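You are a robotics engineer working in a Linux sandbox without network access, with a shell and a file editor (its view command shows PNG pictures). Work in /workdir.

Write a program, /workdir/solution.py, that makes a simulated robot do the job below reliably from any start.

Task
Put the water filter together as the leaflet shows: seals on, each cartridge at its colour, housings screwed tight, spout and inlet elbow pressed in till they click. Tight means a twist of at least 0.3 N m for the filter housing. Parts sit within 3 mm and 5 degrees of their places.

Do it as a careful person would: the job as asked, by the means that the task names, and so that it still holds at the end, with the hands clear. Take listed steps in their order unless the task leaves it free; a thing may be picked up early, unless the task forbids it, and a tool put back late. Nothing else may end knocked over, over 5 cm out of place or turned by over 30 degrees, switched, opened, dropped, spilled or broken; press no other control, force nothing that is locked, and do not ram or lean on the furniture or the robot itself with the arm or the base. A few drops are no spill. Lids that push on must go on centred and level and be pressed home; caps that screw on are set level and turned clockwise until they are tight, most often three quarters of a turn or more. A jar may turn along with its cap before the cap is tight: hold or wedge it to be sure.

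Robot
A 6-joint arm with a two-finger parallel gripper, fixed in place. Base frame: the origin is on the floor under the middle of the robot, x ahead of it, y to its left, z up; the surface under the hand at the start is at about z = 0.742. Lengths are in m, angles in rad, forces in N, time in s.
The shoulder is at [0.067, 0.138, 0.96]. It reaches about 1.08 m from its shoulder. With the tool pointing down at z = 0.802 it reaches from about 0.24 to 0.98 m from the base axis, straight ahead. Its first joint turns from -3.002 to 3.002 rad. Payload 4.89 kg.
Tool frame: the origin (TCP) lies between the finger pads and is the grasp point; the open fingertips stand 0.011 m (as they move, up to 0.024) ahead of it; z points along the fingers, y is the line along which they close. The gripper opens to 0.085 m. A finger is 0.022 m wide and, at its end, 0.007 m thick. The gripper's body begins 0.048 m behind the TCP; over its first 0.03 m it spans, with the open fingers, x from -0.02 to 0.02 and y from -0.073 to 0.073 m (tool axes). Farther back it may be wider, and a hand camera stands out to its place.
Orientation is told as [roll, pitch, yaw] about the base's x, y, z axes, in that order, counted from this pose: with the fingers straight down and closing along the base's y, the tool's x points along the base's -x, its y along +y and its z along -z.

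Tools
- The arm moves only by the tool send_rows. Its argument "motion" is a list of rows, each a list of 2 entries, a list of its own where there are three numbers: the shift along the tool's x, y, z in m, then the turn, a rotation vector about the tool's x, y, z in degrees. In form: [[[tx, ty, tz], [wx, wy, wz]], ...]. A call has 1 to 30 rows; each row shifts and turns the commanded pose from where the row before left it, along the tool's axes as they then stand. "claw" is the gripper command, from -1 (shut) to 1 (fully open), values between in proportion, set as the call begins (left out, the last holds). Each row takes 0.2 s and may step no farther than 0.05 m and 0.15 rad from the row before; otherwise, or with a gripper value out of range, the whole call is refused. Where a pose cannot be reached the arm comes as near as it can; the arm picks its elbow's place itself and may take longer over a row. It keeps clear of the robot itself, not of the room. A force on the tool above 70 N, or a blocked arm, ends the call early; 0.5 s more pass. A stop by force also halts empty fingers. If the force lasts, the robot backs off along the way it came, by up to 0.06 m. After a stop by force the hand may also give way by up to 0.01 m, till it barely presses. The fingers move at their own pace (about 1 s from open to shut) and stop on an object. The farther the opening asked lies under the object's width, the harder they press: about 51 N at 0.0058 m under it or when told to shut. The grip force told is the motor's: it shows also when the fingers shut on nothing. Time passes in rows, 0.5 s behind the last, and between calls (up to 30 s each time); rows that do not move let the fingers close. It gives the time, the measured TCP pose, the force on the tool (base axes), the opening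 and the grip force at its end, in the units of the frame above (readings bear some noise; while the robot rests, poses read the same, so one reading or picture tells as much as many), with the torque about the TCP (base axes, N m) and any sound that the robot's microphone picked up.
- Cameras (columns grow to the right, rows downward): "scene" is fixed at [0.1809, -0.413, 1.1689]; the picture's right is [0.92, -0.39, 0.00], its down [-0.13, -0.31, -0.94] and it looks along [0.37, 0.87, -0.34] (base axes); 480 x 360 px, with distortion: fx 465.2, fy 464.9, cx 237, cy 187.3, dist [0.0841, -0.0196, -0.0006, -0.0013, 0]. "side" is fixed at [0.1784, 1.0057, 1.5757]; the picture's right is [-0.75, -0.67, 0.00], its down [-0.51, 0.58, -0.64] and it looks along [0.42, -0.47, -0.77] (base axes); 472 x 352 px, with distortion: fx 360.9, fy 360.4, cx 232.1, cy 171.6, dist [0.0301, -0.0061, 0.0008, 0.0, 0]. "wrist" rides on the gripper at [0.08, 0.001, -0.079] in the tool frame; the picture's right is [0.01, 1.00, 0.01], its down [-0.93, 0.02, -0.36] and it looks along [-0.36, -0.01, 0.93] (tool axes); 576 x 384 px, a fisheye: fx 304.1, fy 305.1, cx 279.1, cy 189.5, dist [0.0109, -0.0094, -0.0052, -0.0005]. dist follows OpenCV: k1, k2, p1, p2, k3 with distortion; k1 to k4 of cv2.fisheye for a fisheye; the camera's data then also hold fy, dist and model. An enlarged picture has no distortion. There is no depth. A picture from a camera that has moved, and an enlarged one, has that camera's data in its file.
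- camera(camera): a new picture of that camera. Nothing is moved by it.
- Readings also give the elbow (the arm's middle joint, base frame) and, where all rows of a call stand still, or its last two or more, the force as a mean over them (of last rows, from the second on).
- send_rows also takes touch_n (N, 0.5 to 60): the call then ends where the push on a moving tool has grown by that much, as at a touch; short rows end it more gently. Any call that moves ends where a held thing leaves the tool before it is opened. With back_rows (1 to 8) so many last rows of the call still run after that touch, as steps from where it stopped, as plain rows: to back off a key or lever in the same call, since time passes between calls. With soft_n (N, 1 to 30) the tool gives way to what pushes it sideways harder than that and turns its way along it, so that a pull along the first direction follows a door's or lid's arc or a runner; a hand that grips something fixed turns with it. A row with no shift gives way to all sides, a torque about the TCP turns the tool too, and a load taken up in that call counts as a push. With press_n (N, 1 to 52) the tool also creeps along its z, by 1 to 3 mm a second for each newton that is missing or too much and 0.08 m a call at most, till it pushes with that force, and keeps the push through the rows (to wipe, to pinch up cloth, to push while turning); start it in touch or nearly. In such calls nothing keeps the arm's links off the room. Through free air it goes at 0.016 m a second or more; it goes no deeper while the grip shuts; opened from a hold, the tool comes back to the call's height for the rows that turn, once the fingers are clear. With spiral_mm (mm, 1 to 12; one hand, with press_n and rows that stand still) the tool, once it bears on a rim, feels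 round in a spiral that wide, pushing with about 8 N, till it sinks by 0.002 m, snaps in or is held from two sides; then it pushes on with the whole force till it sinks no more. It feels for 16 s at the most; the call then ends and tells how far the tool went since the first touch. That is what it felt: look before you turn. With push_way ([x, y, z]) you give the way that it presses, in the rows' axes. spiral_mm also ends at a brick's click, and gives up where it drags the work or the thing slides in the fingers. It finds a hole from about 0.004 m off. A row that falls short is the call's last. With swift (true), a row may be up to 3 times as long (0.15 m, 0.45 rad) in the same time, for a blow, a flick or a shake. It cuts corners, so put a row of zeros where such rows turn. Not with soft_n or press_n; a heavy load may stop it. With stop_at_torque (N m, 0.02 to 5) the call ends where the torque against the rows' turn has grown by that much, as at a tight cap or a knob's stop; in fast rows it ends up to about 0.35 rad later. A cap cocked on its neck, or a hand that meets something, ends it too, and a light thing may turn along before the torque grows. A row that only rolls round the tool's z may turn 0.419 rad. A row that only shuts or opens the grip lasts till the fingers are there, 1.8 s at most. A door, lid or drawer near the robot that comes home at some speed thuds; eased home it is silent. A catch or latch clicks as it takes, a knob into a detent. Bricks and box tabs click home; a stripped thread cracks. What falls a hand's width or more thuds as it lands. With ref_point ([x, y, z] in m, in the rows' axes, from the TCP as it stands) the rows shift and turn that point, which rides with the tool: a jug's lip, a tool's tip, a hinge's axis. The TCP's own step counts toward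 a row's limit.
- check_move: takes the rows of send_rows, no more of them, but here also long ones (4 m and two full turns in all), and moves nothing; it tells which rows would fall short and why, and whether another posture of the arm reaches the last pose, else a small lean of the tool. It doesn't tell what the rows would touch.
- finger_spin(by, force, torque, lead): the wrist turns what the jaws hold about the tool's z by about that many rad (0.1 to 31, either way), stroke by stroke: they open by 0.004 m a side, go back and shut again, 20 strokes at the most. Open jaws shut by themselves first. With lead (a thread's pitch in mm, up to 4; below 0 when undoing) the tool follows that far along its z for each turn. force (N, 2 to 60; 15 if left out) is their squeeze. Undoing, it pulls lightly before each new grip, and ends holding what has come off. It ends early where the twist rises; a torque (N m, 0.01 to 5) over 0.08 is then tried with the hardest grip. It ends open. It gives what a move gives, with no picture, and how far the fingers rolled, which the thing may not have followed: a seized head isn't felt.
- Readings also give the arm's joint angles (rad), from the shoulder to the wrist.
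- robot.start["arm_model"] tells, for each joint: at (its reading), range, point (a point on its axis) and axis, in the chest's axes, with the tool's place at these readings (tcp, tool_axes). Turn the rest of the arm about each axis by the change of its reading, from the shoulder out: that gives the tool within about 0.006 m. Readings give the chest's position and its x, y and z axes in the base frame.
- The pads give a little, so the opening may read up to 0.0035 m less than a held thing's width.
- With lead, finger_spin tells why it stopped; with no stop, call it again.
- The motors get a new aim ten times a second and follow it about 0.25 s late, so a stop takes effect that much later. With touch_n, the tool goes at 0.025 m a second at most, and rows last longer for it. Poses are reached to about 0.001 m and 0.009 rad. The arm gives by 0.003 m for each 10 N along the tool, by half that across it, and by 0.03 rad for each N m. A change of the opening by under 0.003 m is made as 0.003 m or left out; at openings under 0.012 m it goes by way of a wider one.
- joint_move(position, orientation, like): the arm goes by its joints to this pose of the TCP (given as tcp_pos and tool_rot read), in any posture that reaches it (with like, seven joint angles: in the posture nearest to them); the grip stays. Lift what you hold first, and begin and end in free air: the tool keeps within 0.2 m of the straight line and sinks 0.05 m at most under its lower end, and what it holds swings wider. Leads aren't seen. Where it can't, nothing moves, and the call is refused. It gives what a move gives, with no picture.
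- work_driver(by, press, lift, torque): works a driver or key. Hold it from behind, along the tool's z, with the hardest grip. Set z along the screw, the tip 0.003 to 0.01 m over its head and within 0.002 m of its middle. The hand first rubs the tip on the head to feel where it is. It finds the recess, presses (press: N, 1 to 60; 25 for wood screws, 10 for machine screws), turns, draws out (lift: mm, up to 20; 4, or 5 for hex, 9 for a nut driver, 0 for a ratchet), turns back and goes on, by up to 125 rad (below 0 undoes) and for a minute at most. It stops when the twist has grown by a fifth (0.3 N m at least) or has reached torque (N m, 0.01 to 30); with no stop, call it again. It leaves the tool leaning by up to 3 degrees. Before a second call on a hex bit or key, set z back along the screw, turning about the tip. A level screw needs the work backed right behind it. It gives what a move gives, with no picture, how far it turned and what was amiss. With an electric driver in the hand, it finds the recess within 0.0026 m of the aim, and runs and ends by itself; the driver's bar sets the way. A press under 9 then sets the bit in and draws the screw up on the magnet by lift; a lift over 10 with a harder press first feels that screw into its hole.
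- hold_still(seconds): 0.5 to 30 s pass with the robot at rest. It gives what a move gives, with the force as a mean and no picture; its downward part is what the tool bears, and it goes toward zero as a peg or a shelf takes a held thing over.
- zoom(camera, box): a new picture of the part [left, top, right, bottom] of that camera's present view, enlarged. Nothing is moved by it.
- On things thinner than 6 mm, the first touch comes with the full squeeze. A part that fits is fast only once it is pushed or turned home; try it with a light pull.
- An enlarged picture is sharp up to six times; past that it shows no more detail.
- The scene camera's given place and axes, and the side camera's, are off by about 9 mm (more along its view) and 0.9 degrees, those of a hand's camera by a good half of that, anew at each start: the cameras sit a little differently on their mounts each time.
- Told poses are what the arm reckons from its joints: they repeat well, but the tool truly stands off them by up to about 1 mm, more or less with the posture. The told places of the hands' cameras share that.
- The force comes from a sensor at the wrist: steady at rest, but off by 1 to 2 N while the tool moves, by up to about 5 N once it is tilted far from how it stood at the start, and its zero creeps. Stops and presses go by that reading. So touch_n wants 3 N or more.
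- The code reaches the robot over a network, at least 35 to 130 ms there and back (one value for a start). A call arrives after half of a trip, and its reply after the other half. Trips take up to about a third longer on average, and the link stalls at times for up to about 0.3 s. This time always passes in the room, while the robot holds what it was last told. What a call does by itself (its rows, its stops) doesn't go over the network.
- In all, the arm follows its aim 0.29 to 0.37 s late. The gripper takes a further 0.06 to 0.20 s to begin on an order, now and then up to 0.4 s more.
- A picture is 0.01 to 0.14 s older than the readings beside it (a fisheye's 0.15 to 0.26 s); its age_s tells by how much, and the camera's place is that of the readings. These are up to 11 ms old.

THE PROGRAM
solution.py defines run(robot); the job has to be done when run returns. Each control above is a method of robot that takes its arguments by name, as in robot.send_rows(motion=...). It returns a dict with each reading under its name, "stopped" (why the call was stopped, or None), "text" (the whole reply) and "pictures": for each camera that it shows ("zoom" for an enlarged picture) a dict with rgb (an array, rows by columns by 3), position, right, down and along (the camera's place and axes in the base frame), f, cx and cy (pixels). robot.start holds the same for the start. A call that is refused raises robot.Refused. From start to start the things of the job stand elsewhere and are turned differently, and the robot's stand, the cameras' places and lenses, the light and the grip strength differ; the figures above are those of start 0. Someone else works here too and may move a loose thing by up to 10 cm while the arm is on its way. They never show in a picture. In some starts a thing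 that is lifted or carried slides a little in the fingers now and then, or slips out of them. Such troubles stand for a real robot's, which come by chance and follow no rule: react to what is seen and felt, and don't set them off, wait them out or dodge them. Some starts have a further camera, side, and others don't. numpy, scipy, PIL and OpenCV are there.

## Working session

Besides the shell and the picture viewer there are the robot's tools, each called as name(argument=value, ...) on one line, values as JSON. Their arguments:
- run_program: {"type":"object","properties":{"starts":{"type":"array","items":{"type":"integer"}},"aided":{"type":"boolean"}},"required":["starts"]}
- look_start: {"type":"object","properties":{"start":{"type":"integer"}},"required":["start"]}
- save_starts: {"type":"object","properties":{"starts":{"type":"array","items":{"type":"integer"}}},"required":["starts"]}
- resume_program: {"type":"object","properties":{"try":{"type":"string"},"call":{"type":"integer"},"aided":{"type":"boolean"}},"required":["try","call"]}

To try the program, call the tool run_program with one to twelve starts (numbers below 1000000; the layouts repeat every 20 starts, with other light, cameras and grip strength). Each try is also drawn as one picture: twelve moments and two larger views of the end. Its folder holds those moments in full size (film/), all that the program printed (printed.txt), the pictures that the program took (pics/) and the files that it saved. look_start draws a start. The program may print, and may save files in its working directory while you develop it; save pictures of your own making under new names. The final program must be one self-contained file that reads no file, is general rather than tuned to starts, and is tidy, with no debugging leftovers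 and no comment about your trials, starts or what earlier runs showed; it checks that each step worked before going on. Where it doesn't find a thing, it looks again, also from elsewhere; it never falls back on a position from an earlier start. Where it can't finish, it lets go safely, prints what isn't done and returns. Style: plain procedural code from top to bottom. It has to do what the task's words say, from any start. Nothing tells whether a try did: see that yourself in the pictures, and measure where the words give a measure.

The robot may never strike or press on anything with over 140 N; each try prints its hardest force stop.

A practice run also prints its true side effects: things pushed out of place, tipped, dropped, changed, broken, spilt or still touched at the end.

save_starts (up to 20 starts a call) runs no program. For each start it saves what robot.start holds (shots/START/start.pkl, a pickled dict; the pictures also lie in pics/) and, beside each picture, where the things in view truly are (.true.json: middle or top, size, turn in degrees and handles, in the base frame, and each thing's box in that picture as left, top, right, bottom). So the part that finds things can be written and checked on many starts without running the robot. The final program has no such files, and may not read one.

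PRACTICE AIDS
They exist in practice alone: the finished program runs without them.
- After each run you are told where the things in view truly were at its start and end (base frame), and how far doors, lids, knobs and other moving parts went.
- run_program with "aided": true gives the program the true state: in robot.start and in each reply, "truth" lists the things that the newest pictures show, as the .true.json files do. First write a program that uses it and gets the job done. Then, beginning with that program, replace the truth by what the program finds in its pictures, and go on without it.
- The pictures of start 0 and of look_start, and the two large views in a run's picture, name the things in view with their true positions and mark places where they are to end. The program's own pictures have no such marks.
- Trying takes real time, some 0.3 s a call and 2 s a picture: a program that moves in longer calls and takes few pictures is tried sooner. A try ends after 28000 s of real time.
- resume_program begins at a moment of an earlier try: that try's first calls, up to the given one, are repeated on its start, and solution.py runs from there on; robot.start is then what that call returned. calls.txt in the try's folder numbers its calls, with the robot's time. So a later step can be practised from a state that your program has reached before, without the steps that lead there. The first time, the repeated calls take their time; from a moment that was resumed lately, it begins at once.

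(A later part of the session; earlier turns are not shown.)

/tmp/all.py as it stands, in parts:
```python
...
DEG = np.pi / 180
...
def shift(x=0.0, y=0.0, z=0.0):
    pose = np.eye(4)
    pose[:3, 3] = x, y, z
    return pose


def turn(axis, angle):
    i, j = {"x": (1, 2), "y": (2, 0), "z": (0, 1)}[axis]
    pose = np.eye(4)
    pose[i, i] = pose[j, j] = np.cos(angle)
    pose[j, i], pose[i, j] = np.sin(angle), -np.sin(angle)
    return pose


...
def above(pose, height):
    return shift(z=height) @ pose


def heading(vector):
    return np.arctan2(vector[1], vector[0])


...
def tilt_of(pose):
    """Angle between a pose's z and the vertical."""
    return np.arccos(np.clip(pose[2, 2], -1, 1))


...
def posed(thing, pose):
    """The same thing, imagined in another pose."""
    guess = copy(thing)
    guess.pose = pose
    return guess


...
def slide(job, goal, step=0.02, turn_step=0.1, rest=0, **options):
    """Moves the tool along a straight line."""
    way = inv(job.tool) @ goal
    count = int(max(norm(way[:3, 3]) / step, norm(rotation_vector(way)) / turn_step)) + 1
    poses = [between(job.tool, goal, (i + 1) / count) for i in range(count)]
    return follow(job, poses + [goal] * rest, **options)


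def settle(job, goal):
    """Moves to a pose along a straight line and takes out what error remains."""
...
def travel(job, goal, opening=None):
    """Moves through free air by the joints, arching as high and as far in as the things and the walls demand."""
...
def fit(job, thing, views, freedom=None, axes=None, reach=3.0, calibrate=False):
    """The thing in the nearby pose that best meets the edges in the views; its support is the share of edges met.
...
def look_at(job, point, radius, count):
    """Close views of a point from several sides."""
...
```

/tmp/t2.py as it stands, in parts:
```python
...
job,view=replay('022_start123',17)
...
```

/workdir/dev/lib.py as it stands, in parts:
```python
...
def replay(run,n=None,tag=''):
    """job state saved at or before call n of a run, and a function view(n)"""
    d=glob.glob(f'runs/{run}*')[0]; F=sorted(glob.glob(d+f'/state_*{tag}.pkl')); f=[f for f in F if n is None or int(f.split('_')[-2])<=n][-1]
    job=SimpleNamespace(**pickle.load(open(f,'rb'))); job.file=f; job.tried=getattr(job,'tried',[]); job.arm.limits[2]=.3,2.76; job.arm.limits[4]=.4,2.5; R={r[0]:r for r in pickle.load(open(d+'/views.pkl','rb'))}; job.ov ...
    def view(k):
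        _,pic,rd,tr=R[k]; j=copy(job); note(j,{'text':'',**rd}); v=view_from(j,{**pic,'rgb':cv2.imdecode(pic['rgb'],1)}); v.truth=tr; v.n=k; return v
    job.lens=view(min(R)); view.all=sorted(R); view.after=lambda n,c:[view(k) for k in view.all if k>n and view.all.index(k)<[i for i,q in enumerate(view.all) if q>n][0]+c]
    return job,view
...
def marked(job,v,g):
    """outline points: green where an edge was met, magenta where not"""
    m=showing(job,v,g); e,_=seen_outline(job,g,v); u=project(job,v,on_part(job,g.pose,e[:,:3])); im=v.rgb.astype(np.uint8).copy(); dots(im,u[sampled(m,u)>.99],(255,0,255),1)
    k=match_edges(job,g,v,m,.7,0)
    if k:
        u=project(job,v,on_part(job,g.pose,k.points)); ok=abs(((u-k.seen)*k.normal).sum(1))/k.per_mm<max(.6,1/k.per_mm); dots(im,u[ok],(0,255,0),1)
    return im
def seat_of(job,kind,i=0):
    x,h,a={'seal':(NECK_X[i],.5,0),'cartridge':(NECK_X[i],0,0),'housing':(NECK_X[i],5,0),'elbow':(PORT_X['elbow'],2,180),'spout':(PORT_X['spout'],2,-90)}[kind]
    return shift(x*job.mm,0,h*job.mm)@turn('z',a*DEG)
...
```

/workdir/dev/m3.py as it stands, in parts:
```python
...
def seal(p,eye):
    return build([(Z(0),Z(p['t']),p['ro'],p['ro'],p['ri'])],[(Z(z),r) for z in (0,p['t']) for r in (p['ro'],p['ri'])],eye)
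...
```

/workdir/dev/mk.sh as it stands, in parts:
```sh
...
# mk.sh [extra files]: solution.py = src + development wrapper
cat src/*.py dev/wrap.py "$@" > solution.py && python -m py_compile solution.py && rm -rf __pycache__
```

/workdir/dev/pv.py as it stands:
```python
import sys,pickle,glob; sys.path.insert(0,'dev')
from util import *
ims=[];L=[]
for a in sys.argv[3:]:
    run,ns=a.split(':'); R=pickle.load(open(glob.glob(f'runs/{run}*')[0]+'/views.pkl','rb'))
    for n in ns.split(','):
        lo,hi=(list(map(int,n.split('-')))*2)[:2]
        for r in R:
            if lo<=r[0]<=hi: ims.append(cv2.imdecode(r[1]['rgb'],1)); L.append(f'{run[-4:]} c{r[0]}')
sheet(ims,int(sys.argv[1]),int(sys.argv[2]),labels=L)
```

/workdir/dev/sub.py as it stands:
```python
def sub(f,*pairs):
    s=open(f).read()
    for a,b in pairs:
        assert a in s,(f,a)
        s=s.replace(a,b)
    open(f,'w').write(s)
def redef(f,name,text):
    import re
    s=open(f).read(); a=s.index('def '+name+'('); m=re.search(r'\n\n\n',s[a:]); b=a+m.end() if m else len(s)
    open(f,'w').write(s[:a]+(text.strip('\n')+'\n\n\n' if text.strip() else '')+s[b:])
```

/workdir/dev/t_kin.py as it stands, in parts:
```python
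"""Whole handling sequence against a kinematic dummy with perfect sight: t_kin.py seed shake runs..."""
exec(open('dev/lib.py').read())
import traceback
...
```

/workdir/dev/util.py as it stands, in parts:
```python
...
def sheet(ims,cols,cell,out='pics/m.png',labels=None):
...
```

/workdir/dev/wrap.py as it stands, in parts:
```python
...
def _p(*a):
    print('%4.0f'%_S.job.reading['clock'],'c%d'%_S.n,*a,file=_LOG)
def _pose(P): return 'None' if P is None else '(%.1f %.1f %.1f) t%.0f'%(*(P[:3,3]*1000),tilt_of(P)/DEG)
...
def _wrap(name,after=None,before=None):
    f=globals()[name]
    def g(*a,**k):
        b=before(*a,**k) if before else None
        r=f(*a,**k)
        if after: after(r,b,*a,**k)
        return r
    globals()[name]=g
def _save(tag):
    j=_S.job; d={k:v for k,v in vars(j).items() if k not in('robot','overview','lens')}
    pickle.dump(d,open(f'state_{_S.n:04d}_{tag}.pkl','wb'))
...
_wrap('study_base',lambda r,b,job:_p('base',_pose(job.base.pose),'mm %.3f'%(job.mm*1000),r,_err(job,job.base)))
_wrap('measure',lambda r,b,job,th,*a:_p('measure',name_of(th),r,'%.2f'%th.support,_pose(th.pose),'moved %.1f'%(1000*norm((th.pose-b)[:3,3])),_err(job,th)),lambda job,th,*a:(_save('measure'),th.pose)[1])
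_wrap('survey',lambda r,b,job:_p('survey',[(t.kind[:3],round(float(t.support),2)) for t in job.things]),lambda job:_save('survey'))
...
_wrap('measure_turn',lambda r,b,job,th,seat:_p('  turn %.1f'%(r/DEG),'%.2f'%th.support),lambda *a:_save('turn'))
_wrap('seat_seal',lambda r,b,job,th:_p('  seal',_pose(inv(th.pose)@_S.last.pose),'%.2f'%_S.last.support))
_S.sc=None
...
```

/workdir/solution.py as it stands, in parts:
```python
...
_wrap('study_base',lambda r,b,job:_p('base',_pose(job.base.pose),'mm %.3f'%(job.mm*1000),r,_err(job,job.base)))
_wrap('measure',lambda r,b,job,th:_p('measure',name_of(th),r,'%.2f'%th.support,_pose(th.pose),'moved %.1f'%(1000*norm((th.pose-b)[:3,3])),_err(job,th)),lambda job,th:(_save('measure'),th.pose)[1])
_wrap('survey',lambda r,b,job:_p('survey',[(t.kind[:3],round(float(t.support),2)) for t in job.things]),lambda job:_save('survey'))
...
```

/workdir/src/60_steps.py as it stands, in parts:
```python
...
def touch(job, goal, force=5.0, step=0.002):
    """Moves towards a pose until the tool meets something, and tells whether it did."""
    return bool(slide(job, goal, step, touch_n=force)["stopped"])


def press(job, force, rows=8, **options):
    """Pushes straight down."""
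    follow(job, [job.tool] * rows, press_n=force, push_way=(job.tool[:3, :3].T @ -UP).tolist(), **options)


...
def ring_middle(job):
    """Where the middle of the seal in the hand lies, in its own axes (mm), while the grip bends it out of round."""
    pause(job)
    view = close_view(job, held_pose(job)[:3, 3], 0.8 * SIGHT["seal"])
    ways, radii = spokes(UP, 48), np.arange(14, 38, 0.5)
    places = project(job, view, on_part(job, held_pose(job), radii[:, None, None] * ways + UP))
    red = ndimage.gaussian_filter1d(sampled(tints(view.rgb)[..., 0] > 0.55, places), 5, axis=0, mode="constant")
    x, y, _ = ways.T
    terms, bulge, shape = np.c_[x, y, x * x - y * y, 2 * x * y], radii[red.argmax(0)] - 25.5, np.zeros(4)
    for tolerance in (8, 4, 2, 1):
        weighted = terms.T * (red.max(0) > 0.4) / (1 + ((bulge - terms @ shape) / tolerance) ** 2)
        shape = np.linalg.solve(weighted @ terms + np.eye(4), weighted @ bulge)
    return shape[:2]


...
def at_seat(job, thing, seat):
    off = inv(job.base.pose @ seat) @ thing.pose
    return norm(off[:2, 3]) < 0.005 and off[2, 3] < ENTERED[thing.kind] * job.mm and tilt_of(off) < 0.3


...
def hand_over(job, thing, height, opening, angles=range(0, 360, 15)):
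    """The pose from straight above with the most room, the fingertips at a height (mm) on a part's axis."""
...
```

```bash
cd /workdir && python - <<'E'
exec(open('dev/sub.py').read())
sub('dev/wrap.py',("_wrap('measure',lambda r,b,job,th:","_wrap('measure',lambda r,b,job,th,*a:"),("lambda job,th:(_save('measure')","lambda job,th,*a:(_save('measure')"))
E
for a in 203:100:275 206:215:380 207:215:330 209:265:320; do IFS=: read s lo hi <<< $a; echo "== $s"; awk -v lo=$lo -v hi=$hi '{n=substr($2,2)+0} n>=lo&&n<=hi' runs/034_start$s/log.txt | grep -v "base 0\.\|base 1\.\|base moved" | cut -c6-130; done
```

```text
== 203
c108   taken dz 1.6 open 4.9
c114   ring [-5.2  1.8] 
c116   seated (0.8 -0.6 18.0) t0 [0.2, 0.6, 0.8]
c136 MISHAP the seal does not lie flat round its neck ['seat_seal'] (427.7 -7.9 928.9) t167 0.0486 [-0.5, -0.3, 0.7]
c154 measure seal True 0.93 (365.7 157.2 776.3) t19 moved 8.4 
c155 aside seal
c178 measure seal True 0.88 (364.3 157.3 776.6) t21 moved 1.4 
c178 take seal w 6 cost 0.0 tilt 2 awk 5.5
c185 MISHAP the fingers stopped short of their hold ['bring', 'take'] (367.0 180.7 807.5) t178 0.0129 [0.0, 1.0, 0.8]
c205 measure seal True 0.94 (364.6 157.0 776.7) t20 moved 0.4 
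c206 aside seal
c206 take seal w 6 cost 0.0 tilt 1 awk 6.7
c213 MISHAP the fingers stopped short of their hold ['bring', 'put_aside', 'take'] (367.7 181.5 807.0) t180 0.0129 [0.0, 0.8,
c233 measure seal True 0.96 (364.7 157.1 776.7) t20 moved 0.1 
c234 aside seal
c252 measure seal True 0.91 (366.0 156.4 767.2) t1 moved 9.7 
c252 aside seal
c252 MISHAP the hand cannot get at the seal ['bring', 'put_aside', 'drag_out'] (244.7 143.5 977.0) t161 0.0 [0.9, 0.5, 0.0]
c270 measure seal True 0.91 (366.0 156.2 767.7) t1 moved 0.6 
c270   seated (1.3 -0.2 -0.3) t1 [1.3, -0.2, -0.2]
== 206
c216   taken dz 0.2 open 5.2
c222   ring [-4.   3.2] 
c224   seated (-0.4 -0.1 17.6) t0 [-0.3, 0.1, 0.0]
c246 MISHAP the seal does not lie flat round its neck ['seat_seal'] (232.0 171.7 952.2) t175 0.0468 [-0.6, 0.1, 0.4]
c264 measure seal True 0.92 (378.1 166.8 772.7) t18 moved 7.1 
c265 aside seal
c265 MISHAP the hand cannot get at the seal ['bring', 'put_aside', 'drag_out'] (462.7 198.3 966.3) t159 0.0468 [-1.3, 0.5, -0
c283 measure seal True 0.95 (378.0 166.2 771.6) t16 moved 1.2 
c283   seated (-0.4 0.6 6.1) t16 [-0.8, 1.0, -1.3]
c303 MISHAP the seal does not lie flat round its neck ['seat_seal'] (505.6 59.4 932.9) t167 0.0468 [-0.1, 0.1, -0.4]
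c321 measure seal True 0.92 (378.9 165.3 755.9) t15 moved 9.9 
c321   seated (-1.5 1.4 -9.8) t15 [-0.4, 0.5, 0.1]
c340 MISHAP the seal does not lie flat round its neck ['seat_seal'] (343.3 341.5 932.5) t167 0.0468 [-0.5, 0.5, 0.8]
c359 measure seal True 0.93 (377.6 166.2 765.3) t1 moved 0.6 
c359   seated (0.5 0.5 -0.3) t1 [-1.1, 0.8, -0.2]
c379   seal (-0.4 -0.0 -0.2) t2 0.89
c379 == white cartridge real 738
== 207
c218   taken dz 0.7 open 4.4
c224   ring [-5.3  3. ] 
c227   seated (0.1 -0.1 17.2) t0 [0.6, -0.7, 0.1]
c247 MISHAP the seal does not lie flat round its neck ['seat_seal'] (446.2 -531.1 939.4) t166 0.046 [0.2, 0.3, -0.1]
c273 measure seal True 0.92 (289.4 -597.5 779.5) t19 moved 7.1 
c274 aside seal
c291 measure seal True 0.90 (290.0 -596.5 771.3) t2 moved 8.2 
c291 aside seal
c291 MISHAP the hand cannot get at the seal ['bring', 'put_aside', 'drag_out'] (428.7 -537.4 939.3) t139 0.0 [0.4, 1.7, -1.3]
c309 measure seal True 0.89 (290.1 -596.8 771.8) t1 moved 0.6 
c309   seated (-0.6 0.1 -0.6) t1 [-0.6, 1.2, -1.4]
== 209
c274   taken dz 0.9 open 6.0
c280   ring [-1.8  0.6] 
c283   seated (0.0 -0.2 19.2) t0 [0.7, 0.2, 0.6]
c303 MISHAP the seal does not lie flat round its neck ['seat_seal'] (715.0 -429.2 962.3) t175 0.0532 [0.2, 0.3, 1.0]
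```

```bash
cd /workdir && python dev/pv.py 6 260 034_start203:108-136,152-154 034_start206:218-246,262-264 034_start207:218-247,262-265 034_start209:274-303,319-321
```

```text
(no output)
```

View /workdir/pics/m.png

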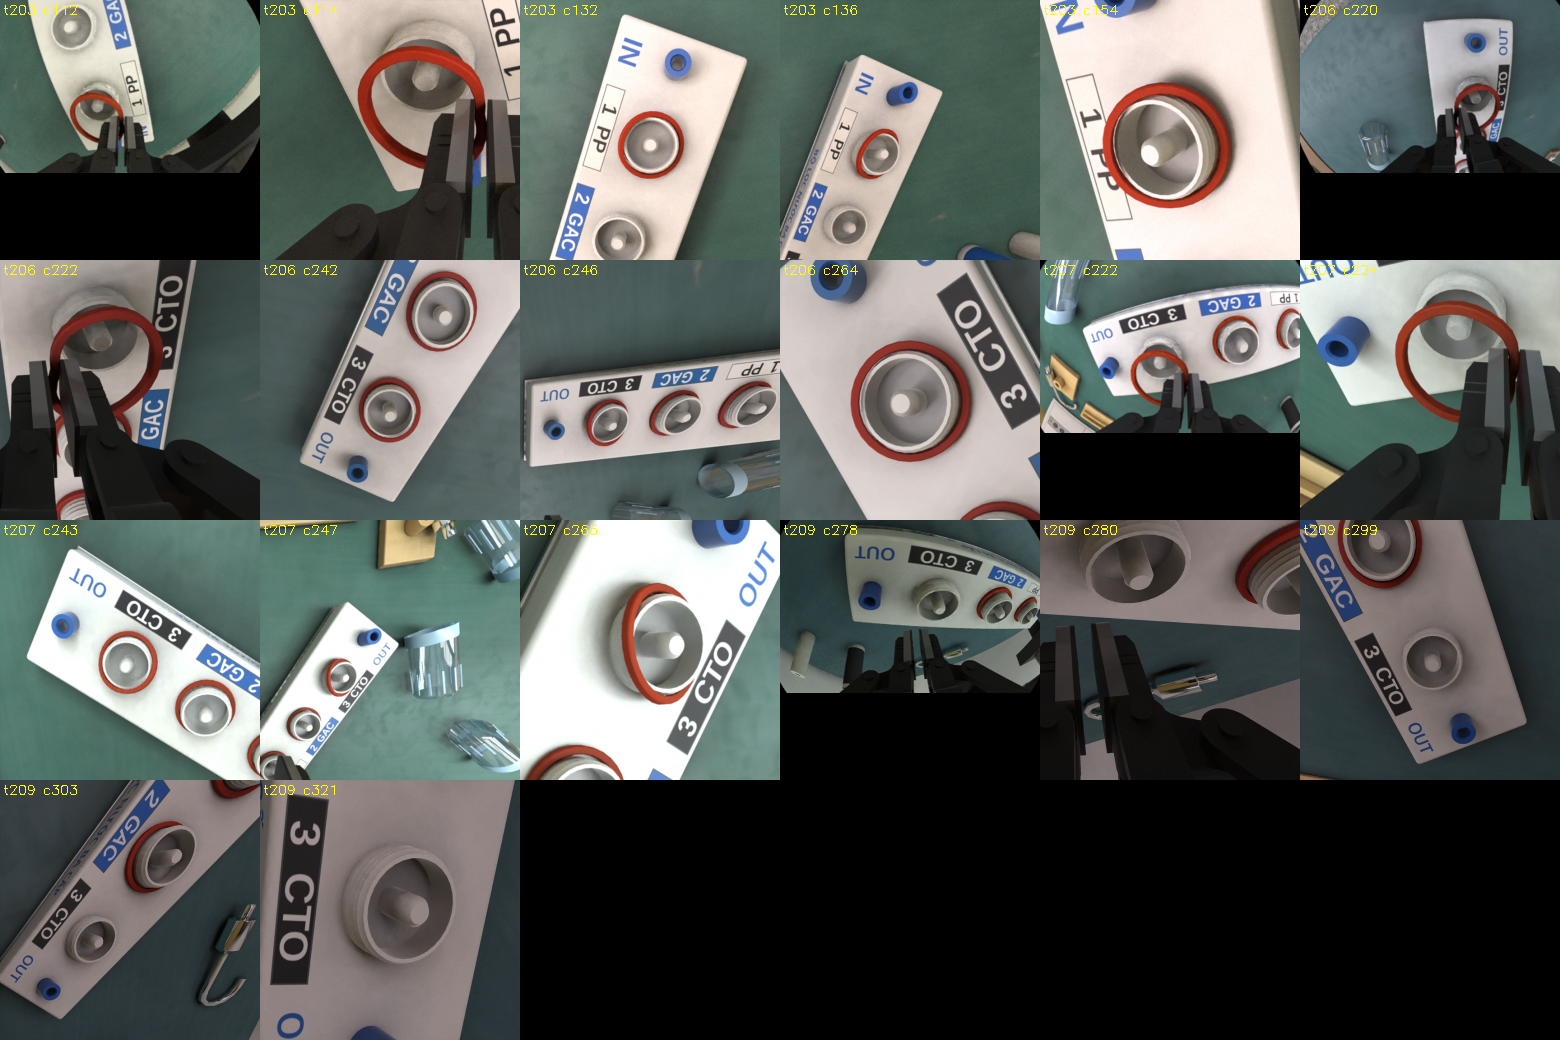

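```bash
cd /workdir; for a in 203:115:128 206:223:238 206:284:296 207:225:239; do IFS=: read s lo hi <<< $a; echo "== $s"; sed -n "${lo},${hi}p" runs/034_start$s/all.txt | grep touch_n | cut -c1-135; done; python - <<'E'
import glob,re,numpy as np
R=[]
for f in sorted(glob.glob('runs/0[23]*/log.txt')):
    r=None
    for l in open(f):
        if 'take seal' in l: w=l
        if 'taken dz' in l: o=l.split()[-1]
        if '  ring' in l: r=np.array(re.findall(r'-?\d+\.\d*',l[l.index('ring'):l.index(']')]),float)
        if r is not None and ('  seal (' in l or 'MISHAP' in l): R.append((round(float(np.hypot(*r)),1),'x' if 'MISHAP' in l else '',o)); r=None
print(len(R),' '.join(f'{a}{b}' for a,b,c in sorted(R)))
E
```

```text
== 203
116 send_rows {'motion': 5, 'touch_n': 3.5} [354.  139.6 808.8] [0.2, 0.6, 0.8] [-0.09, 0.03, 0.01] 0.0049 
122 send_rows {'motion': 9, 'touch_n': 5} [364.5 156.7 802.5] [-0.3, 0.8, 0.0] [-0.11, 0.01, 0.0] 0.0486 stopped in row 7: the force on
127 send_rows {'motion': 9, 'touch_n': 5} [365.2 156.1 796.5] [-0.3, -0.2, 0.1] [-0.11, -0.02, -0.02] 0.0493 stopped in row 9: the forc
== 206
224 send_rows {'motion': 6, 'touch_n': 3.5} [378.3 146.5 807.5] [-0.3, 0.1, 0.0] [-0.01, -0.04, 0.02] 0.0056 
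230 send_rows {'motion': 9, 'touch_n': 5} [377.4 165.2 798.5] [-0.8, 0.6, -0.2] [-0.07, -0.12, 0.01] 0.0468 stopped in row 8: the force
237 send_rows {'motion': 9, 'touch_n': 5} [377.9 165.3 800.4] [-0.6, 0.5, -0.1] [-0.06, -0.09, 0.02] 0.0468 stopped in row 7: the force
== 206
289 send_rows {'motion': 9, 'touch_n': 5} [376.5 166.6 796.2] [-0.2, 0.2, -0.1] [0.01, -0.02, 0.01] 0.0468 stopped in row 9: the force 
294 send_rows {'motion': 9, 'touch_n': 5} [378.  167.  797.3] [-0.7, -0.4, 0.6] [0.03, -0.08, 0.02] 0.0468 stopped in row 8: the force 
== 207
227 send_rows {'motion': 6, 'touch_n': 3.5} [ 302.4 -584.2  813.2] [0.6, -0.7, 0.1] [0.08, 0.08, 0.0] 0.0044 
233 send_rows {'motion': 9, 'touch_n': 5} [ 290.1 -596.8  797.9] [0.7, -0.7, 0.5] [0.12, 0.12, 0.0] 0.046 stopped in row 9: the force o
238 send_rows {'motion': 9, 'touch_n': 5} [ 289.4 -596.6  808.6] [0.5, 0.6, 0.6] [0.07, 0.06, 0.0] 0.046 stopped in row 7: the force on
60 0.0x 1.8 1.9x 2.2 2.5 2.5 2.9 3.2 3.4 3.4 3.7 3.8 3.9 4.3 4.4 4.5 4.7 4.7 4.7 4.7 4.9 4.9 5.0 5.0 5.0 5.0 5.1 5.1x 5.3 5.4 5.4 5.4 5.4 5.4 5.5 5.5x 5.6 5.7 5.7 5.7 5.7 5.7 5.8 5.9 5.9 6.0 6.0 6.0 6.1 6.1x 6.2 6.2 6.2 6.4 6.7 6.9 6.9 7.1 7.2 7.5
```

```bash
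cd /workdir && cat > /tmp/e.py <<'E'
exec(open('dev/sub.py').read())
redef('src/60_steps.py','seat_seal','''
def ease_down(job, seal, side):
    """Strokes the side of a seal that has caught on the neck's rim outwards and down, with the shut fingertips."""
    beside = seal.pose @ turn("z", side) @ shift(22.5 * job.mm + 0.013)
    tool, outwards = hand_over(job, posed(seal, beside), 4, 0.0, (0, 180)), shift(*(0.005 * beside[:3, 0]))
    travel(job, inv(outwards) @ above(tool, 0.04), 0.0)
    settle(job, inv(outwards) @ above(tool, 0.024))
    touch(job, inv(outwards) @ tool, 4)
    press(job, 6, 4)
    slide(job, outwards @ job.tool, 0.001)
    touch(job, above(tool, -0.002), 12)
    slide(job, above(tool, 0.04), 0.01)


def seat_seal(job, seal):
    """Pushes the seal down round its neck, and sees that it lies flat there."""
    opening = 46 * job.mm + 0.0035
    cocked = [turn("z", angle * DEG) @ shift(z=8 * job.mm) @ turn("y", 0.3) for angle in range(0, 360, 45)]
    for _ in range(3):
        for angles in ((0, 180), (90, 270)):
            tool = hand_over(job, seal, 4, opening, angles)
            travel(job, above(tool, 0.04), opening)
            settle(job, above(tool, 0.024))
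            touch(job, above(tool, -0.002), 8, 0.003)
            slide(job, above(tool, 0.04), 0.01)
        views = look_at(job, seal.pose[:3, 3], 0.1, 2)
        home = fit(job, job.base, views).pose @ seal.seat
        seen = max((fit(job, posed(seal, home @ way), views) for way in [np.eye(4)] + cocked),
                   key=lambda guess: guess.support - 0.15 * tilt_of(guess.pose))
        off = inv(home) @ seen.pose
        if seen.support < 0.6 or norm(off[:2, 3]) > 0.008:
            break
        if norm(off[:3, 3]) < 0.0028 and tilt_of(off) < 4 * DEG:
            return
        ease_down(job, seal, heading(-off[:3, 2]))
    raise RuntimeError("the seal does not lie flat round its neck")
''')
sub('src/60_steps.py',("and tilt_of(off) < 0.3\n","and tilt_of(off) < 0.45\n"),
("""    x, y, _ = ways.T
""","""    if (red.max(0) > 0.4).mean() < 0.2:
        job.load = None
        raise RuntimeError("the seal has slipped out")
    x, y, _ = ways.T
"""))
sub('dev/wrap.py',("_wrap('seat_seal',lambda r,b,job,th:_p('  seal',_pose(inv(th.pose)@_S.last.pose),'%.2f'%_S.last.support))","_wrap('seat_seal',lambda r,b,job,th:_p('  seal (flat)'))\n_wrap('ease_down',lambda r,b,job,th,s:_p('  EASE %.0f'%(s/DEG)))\n_wrap('drag_out',lambda r,b,job,th:_p('  DRAG'))"))
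E
python /tmp/e.py; grep -B6 -A1 "push 35" runs/034_start204/log.txt | tail -8 | cut -c6-120; grep -h "push 35\|push 52" runs/034*/log.txt | awk '{printf "%s/%s ",$4,$6}'; for a in 201:725:800 207:830:1200; do IFS=: read s lo hi <<< $a; echo; echo "== $s"; awk -v lo=$lo -v hi=$hi '{n=substr($2,2)+0} n>=lo&&n<=hi' runs/034_start$s/log.txt | grep -v "base 0\.\|base 1\.\|base moved\|seated (-*0.0 -*0.0 -*0.0)" | cut -c6-130; done
```

```text
c331 measure black cartridge True 0.97 (610.5 431.6 736.2) t0 moved 1.6 
c332 take black cartridge w 35 cost 0.0 tilt 0 awk 0.0
c341   taken dz -0.1 open 34.3
c345   base moved False 0.98 153 [ 0.5  0.3 -0. ]
c345   in hand  lean 0
c347   seated (0.1 -0.5 14.3) t0 [1.0, 0.1, -0.7]
c357   push 35 proud 2.5
c357 == housing real 851
35/-0.5 35/-0.6 35/-0.5 52/-0.4 35/-0.4 35/-0.4 35/-0.6 52/0.1 35/-0.8 35/-0.9 35/-0.6 52/-0.9 35/0.4 35/0.3 35/2.5 52/-0.0 35/11.4 52/0.9 35/11.8 52/0.9 35/10.9 52/0.7 52/0.0 35/0.2 35/0.7 35/0.5 52/0.6 35/-0.7 35/-0.7 35/-0.8 52/-0.6 35/0.3 35/0.1 35/0.2 52/0.4 
== 201
c725   seated (0.0 0.1 -0.2) t0 [-0.5, 0.2, 2.8]
c725   turn 0.7 0.87
c725 == spout real 3439
c737 measure spout True 0.77 (813.5 -99.0 769.4) t12 moved 32.1 
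c738 take spout w 9 cost 0.0 tilt 12 awk 0.1
c749   taken dz -0.3 open 9.5
c756   in hand  lean 3
c758   seated (-1.0 -1.7 3.9) t0 [0.7, -0.3, -1.1]
c768 MISHAP the spout does not stand in its port ['click_in', 'measure_turn'] (582.5 392.2 1007.1) t175 0.0209 [0.1, 0.0, -0.

== 207
c830   seated (-0.6 0.5 7.1) t0 [-0.3, -3.1, -0.1]
c840   seated (0.0 -0.0 -0.9) t1 [0.3, -0.3, -0.1]
c840   turn -3.2 0.79
c858   seated (-0.1 0.0 0.1) t1 [0.6, -0.5, 0.2]
c858   turn -3.7 0.74
c874   seated (-0.1 -0.0 -0.7) t1 [1.2, -0.8, 1.2]
c874   turn 2.6 0.68
c892   seated (0.0 -0.0 0.6) t0 [0.5, -0.8, -0.4]
c892   turn -4.7 0.78
c909   seated (-0.1 -0.1 -0.1) t1 [0.4, -1.6, 0.1]
c909   turn 6.6 0.69
c927   seated (0.0 0.0 0.7) t0 [0.8, -1.1, 1.1]
c927   turn -3.6 0.73
c943   seated (-0.1 -0.0 -1.0) t1 [0.9, -1.4, -0.1]
c943   turn 2.8 0.70
c959   seated (0.0 -0.0 0.3) t0 [1.1, -0.8, 0.2]
c959   turn -4.2 0.74
c968 MISHAP the spout has not clicked in the right way round ['click_in'] (260.3 -650.8 954.5) t180 0.0244 [0.4, -0.9, 0.4]
c990 measure spout True 0.79 (253.6 -648.6 768.7) t4 moved 8.9 
c991 take spout w 8 cost 0.0 tilt 0 awk 0.0
c1001   taken dz 0.2 open 7.2
c1005   in hand  lean 4
c1012   seated (0.7 0.4 7.5) t0 [0.2, 1.1, 10.7]
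c1022 MISHAP the spout does not stand in its port ['click_in', 'measure_turn'] (102.6 -620.6 988.7) t175 0.0204 [1.4, -1.6, 0
c1068 measure spout True 0.74 (256.8 -691.3 751.1) t93 moved 47.0 
c1069 take spout w 21 cost 0.0 tilt 50 awk 1.6
c1082   taken dz -0.2 open 20.0
c1088   in hand  lean 43
c1096   seated (0.0 0.2 6.1) t0 [0.0, 1.1, 0.2]
c1106   seated (0.0 -0.0 -0.1) t0 [-0.2, -1.4, -0.3]
c1106   turn -29.3 0.83
c1124   seated (-0.1 -0.0 -0.9) t1 [0.9, -1.2, -0.6]
c1124   turn 3.0 0.74
c1140   seated (0.0 0.0 0.7) t0 [1.6, -1.1, 0.4]
c1140   turn -3.7 0.77
c1157   seated (-0.1 -0.1 -0.3) t1 [0.9, -1.6, 0.6]
c1157   turn 5.8 0.72
c1175   seated (-0.0 0.0 -0.3) t1 [0.1, -1.1, 0.4]
c1175   turn 0.9 0.73
c1185    ! ['heard: snap'] 
c1196   seated (0.0 -0.0 0.1) t0 [1.7, -1.9, -0.7]
c1196   turn -1.7 0.76
```

```bash
cd /workdir && export OMP_NUM_THREADS=1; grep "spout\|holder" runs/034_start201/log.txt | cut -c1-110 | head -5; cat > /tmp/t.py <<'E'
exec(open('dev/lib.py').read())
ims=[]
job,view=replay('034_start201',738,'take'); sp=job.things[-1]; j0,_=replay('034_start201',725,'measure')
for v in view.after(725,3): ims+= [marked(job,v,sp)]
V=view.after(725,3); g=fit(j0,j0.things[-1],V); print('from prior',g.support,g.pose[:3,3],tilt_of(g.pose)/DEG,[(h.pose[:3,3].round(3)) for h in j0.things[1:3]]); ims+=[marked(j0,v,g) for v in V]
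for n in (874,892,909):
    job,view=replay('034_start207',n-1,'turn'); V=[view(k) for k in view.all if n-6<k<=n]; f=job.things[-1]; R=[]
    for a in (0,3,-3,6,-6,10,-10):
        g=fit(job,posed(f,f.pose@turn('z',a*DEG)),V,(0.7,0.7,2,0.03,0.03,0.2),f.pose); o=inv(job.base.pose@seat_of(job,'spout'))@g.pose; R.append((g.support,g)); print('%.1f/%.2f(%.1f %.1f)'%(heading(o[:3,0])/DEG,g.support,*(o[:2,2]/DEG)),end=' ')
    print(); g=max(R,key=lambda r:r[0])[1]; ims+=[marked(job,v,g) for v in V]
sheet(ims,4,400)
E
python /tmp/t.py; sed -n '875,886p' runs/034_start207/all.txt | cut -c1-130
```

```text
 133 c86 measure spout True 0.64 (843.3 -97.6 781.3) t22 moved 48.4 
1264 c725 == spout real 3439
1278 c737 measure spout True 0.77 (813.5 -99.0 769.4) t12 moved 32.1 
1278 c738 take spout w 9 cost 0.0 tilt 12 awk 0.1
1325 c768 MISHAP the spout does not stand in its port ['click_in', 'measure_turn'] (582.5 392.2 1007.1) t175 0
from prior 0.6223776223776224 [ 0.83122037 -0.10275311  0.7776534 ] 19.647026013661883 [array([0.839, 0.327, 0.749]), array([ 0.801, -0.071,  0.748])]
2.4/0.70(-0.7 -0.1) 2.6/0.69(-0.7 -0.1) -1.4/0.73(0.4 0.3) 4.0/0.64(-0.3 -0.3) -3.3/0.74(-0.2 0.5) 4.7/0.68(-0.2 -0.4) -3.5/0.73(-0.2 0.6) 
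1.3/0.68(-0.6 -0.4) 1.8/0.69(-0.6 -0.5) 1.0/0.67(-0.7 -0.4) 2.2/0.69(-0.6 -0.5) -4.7/0.78(0.2 0.3) 3.4/0.59(-0.4 -0.7) -6.1/0.72(0.1 0.4) 
3.7/0.65(-0.6 0.1) 4.0/0.66(-0.7 -0.0) -0.7/0.72(0.1 0.4) 6.8/0.72(-0.6 -0.6) -1.2/0.68(-0.0 0.4) 5.9/0.53(0.1 -0.0) -5.3/0.53(0.5 0.6) 
875 check_move {'motion': 10} [0] None None None 
876 send_rows {'motion': 10, 'claw': -0.44} [ 260.4 -650.9  953.5] [0.5, -0.6, 0.3] [0.07, 0.09, 0.02] 0.0244 
877 send_rows {'motion': 1} [ 259.6 -650.1  945. ] [0.8, -0.1, 0.2] [0.0, 0.14, 0.02] 0.0244 
878 send_rows {'motion': 1} [ 260.2 -651.1  943.9] [0.7, -0.4, 0.8] [0.04, 0.12, 0.02] 0.0244 
879 send_rows {'motion': 1} [ 260.6 -650.   943.9] [0.6, -0.5, -0.3] [0.06, 0.11, 0.02] 0.0244 
880 send_rows {'motion': 10, 'touch_n': 5} [ 260.4 -651.   904. ] [1.2, -0.7, 0.1] [0.1, 0.2, 0.01] 0.0244 
881 send_rows {'motion': 3, 'claw': -1.0} [ 260.4 -651.   904.1] [1.1, -1.0, 0.3] [0.12, 0.18, 0.02] 0.0072 
882 send_rows {'motion': 2} [ 260.4 -651.   904.1] [0.4, -1.1, 0.5] [0.12, 0.06, 0.02] 0.0072 
883 send_rows {'motion': 3, 'claw': -0.44} [ 260.4 -651.   904.1] [0.0, -0.8, 0.4] [0.11, 0.03, 0.02] 0.0244 
884 send_rows {'motion': 5} [ 260.6 -650.9  954.6] [1.0, -1.0, -0.4] [0.14, 0.17, 0.01] 0.0244 
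885 check_move {'motion': 4} [0] None None None 
886 send_rows {'motion': 4} [ 257.7 -632.7 1028.3] [0.3, -0.5, 0.2] [0.06, 0.06, 0.01] 0.0244 
```

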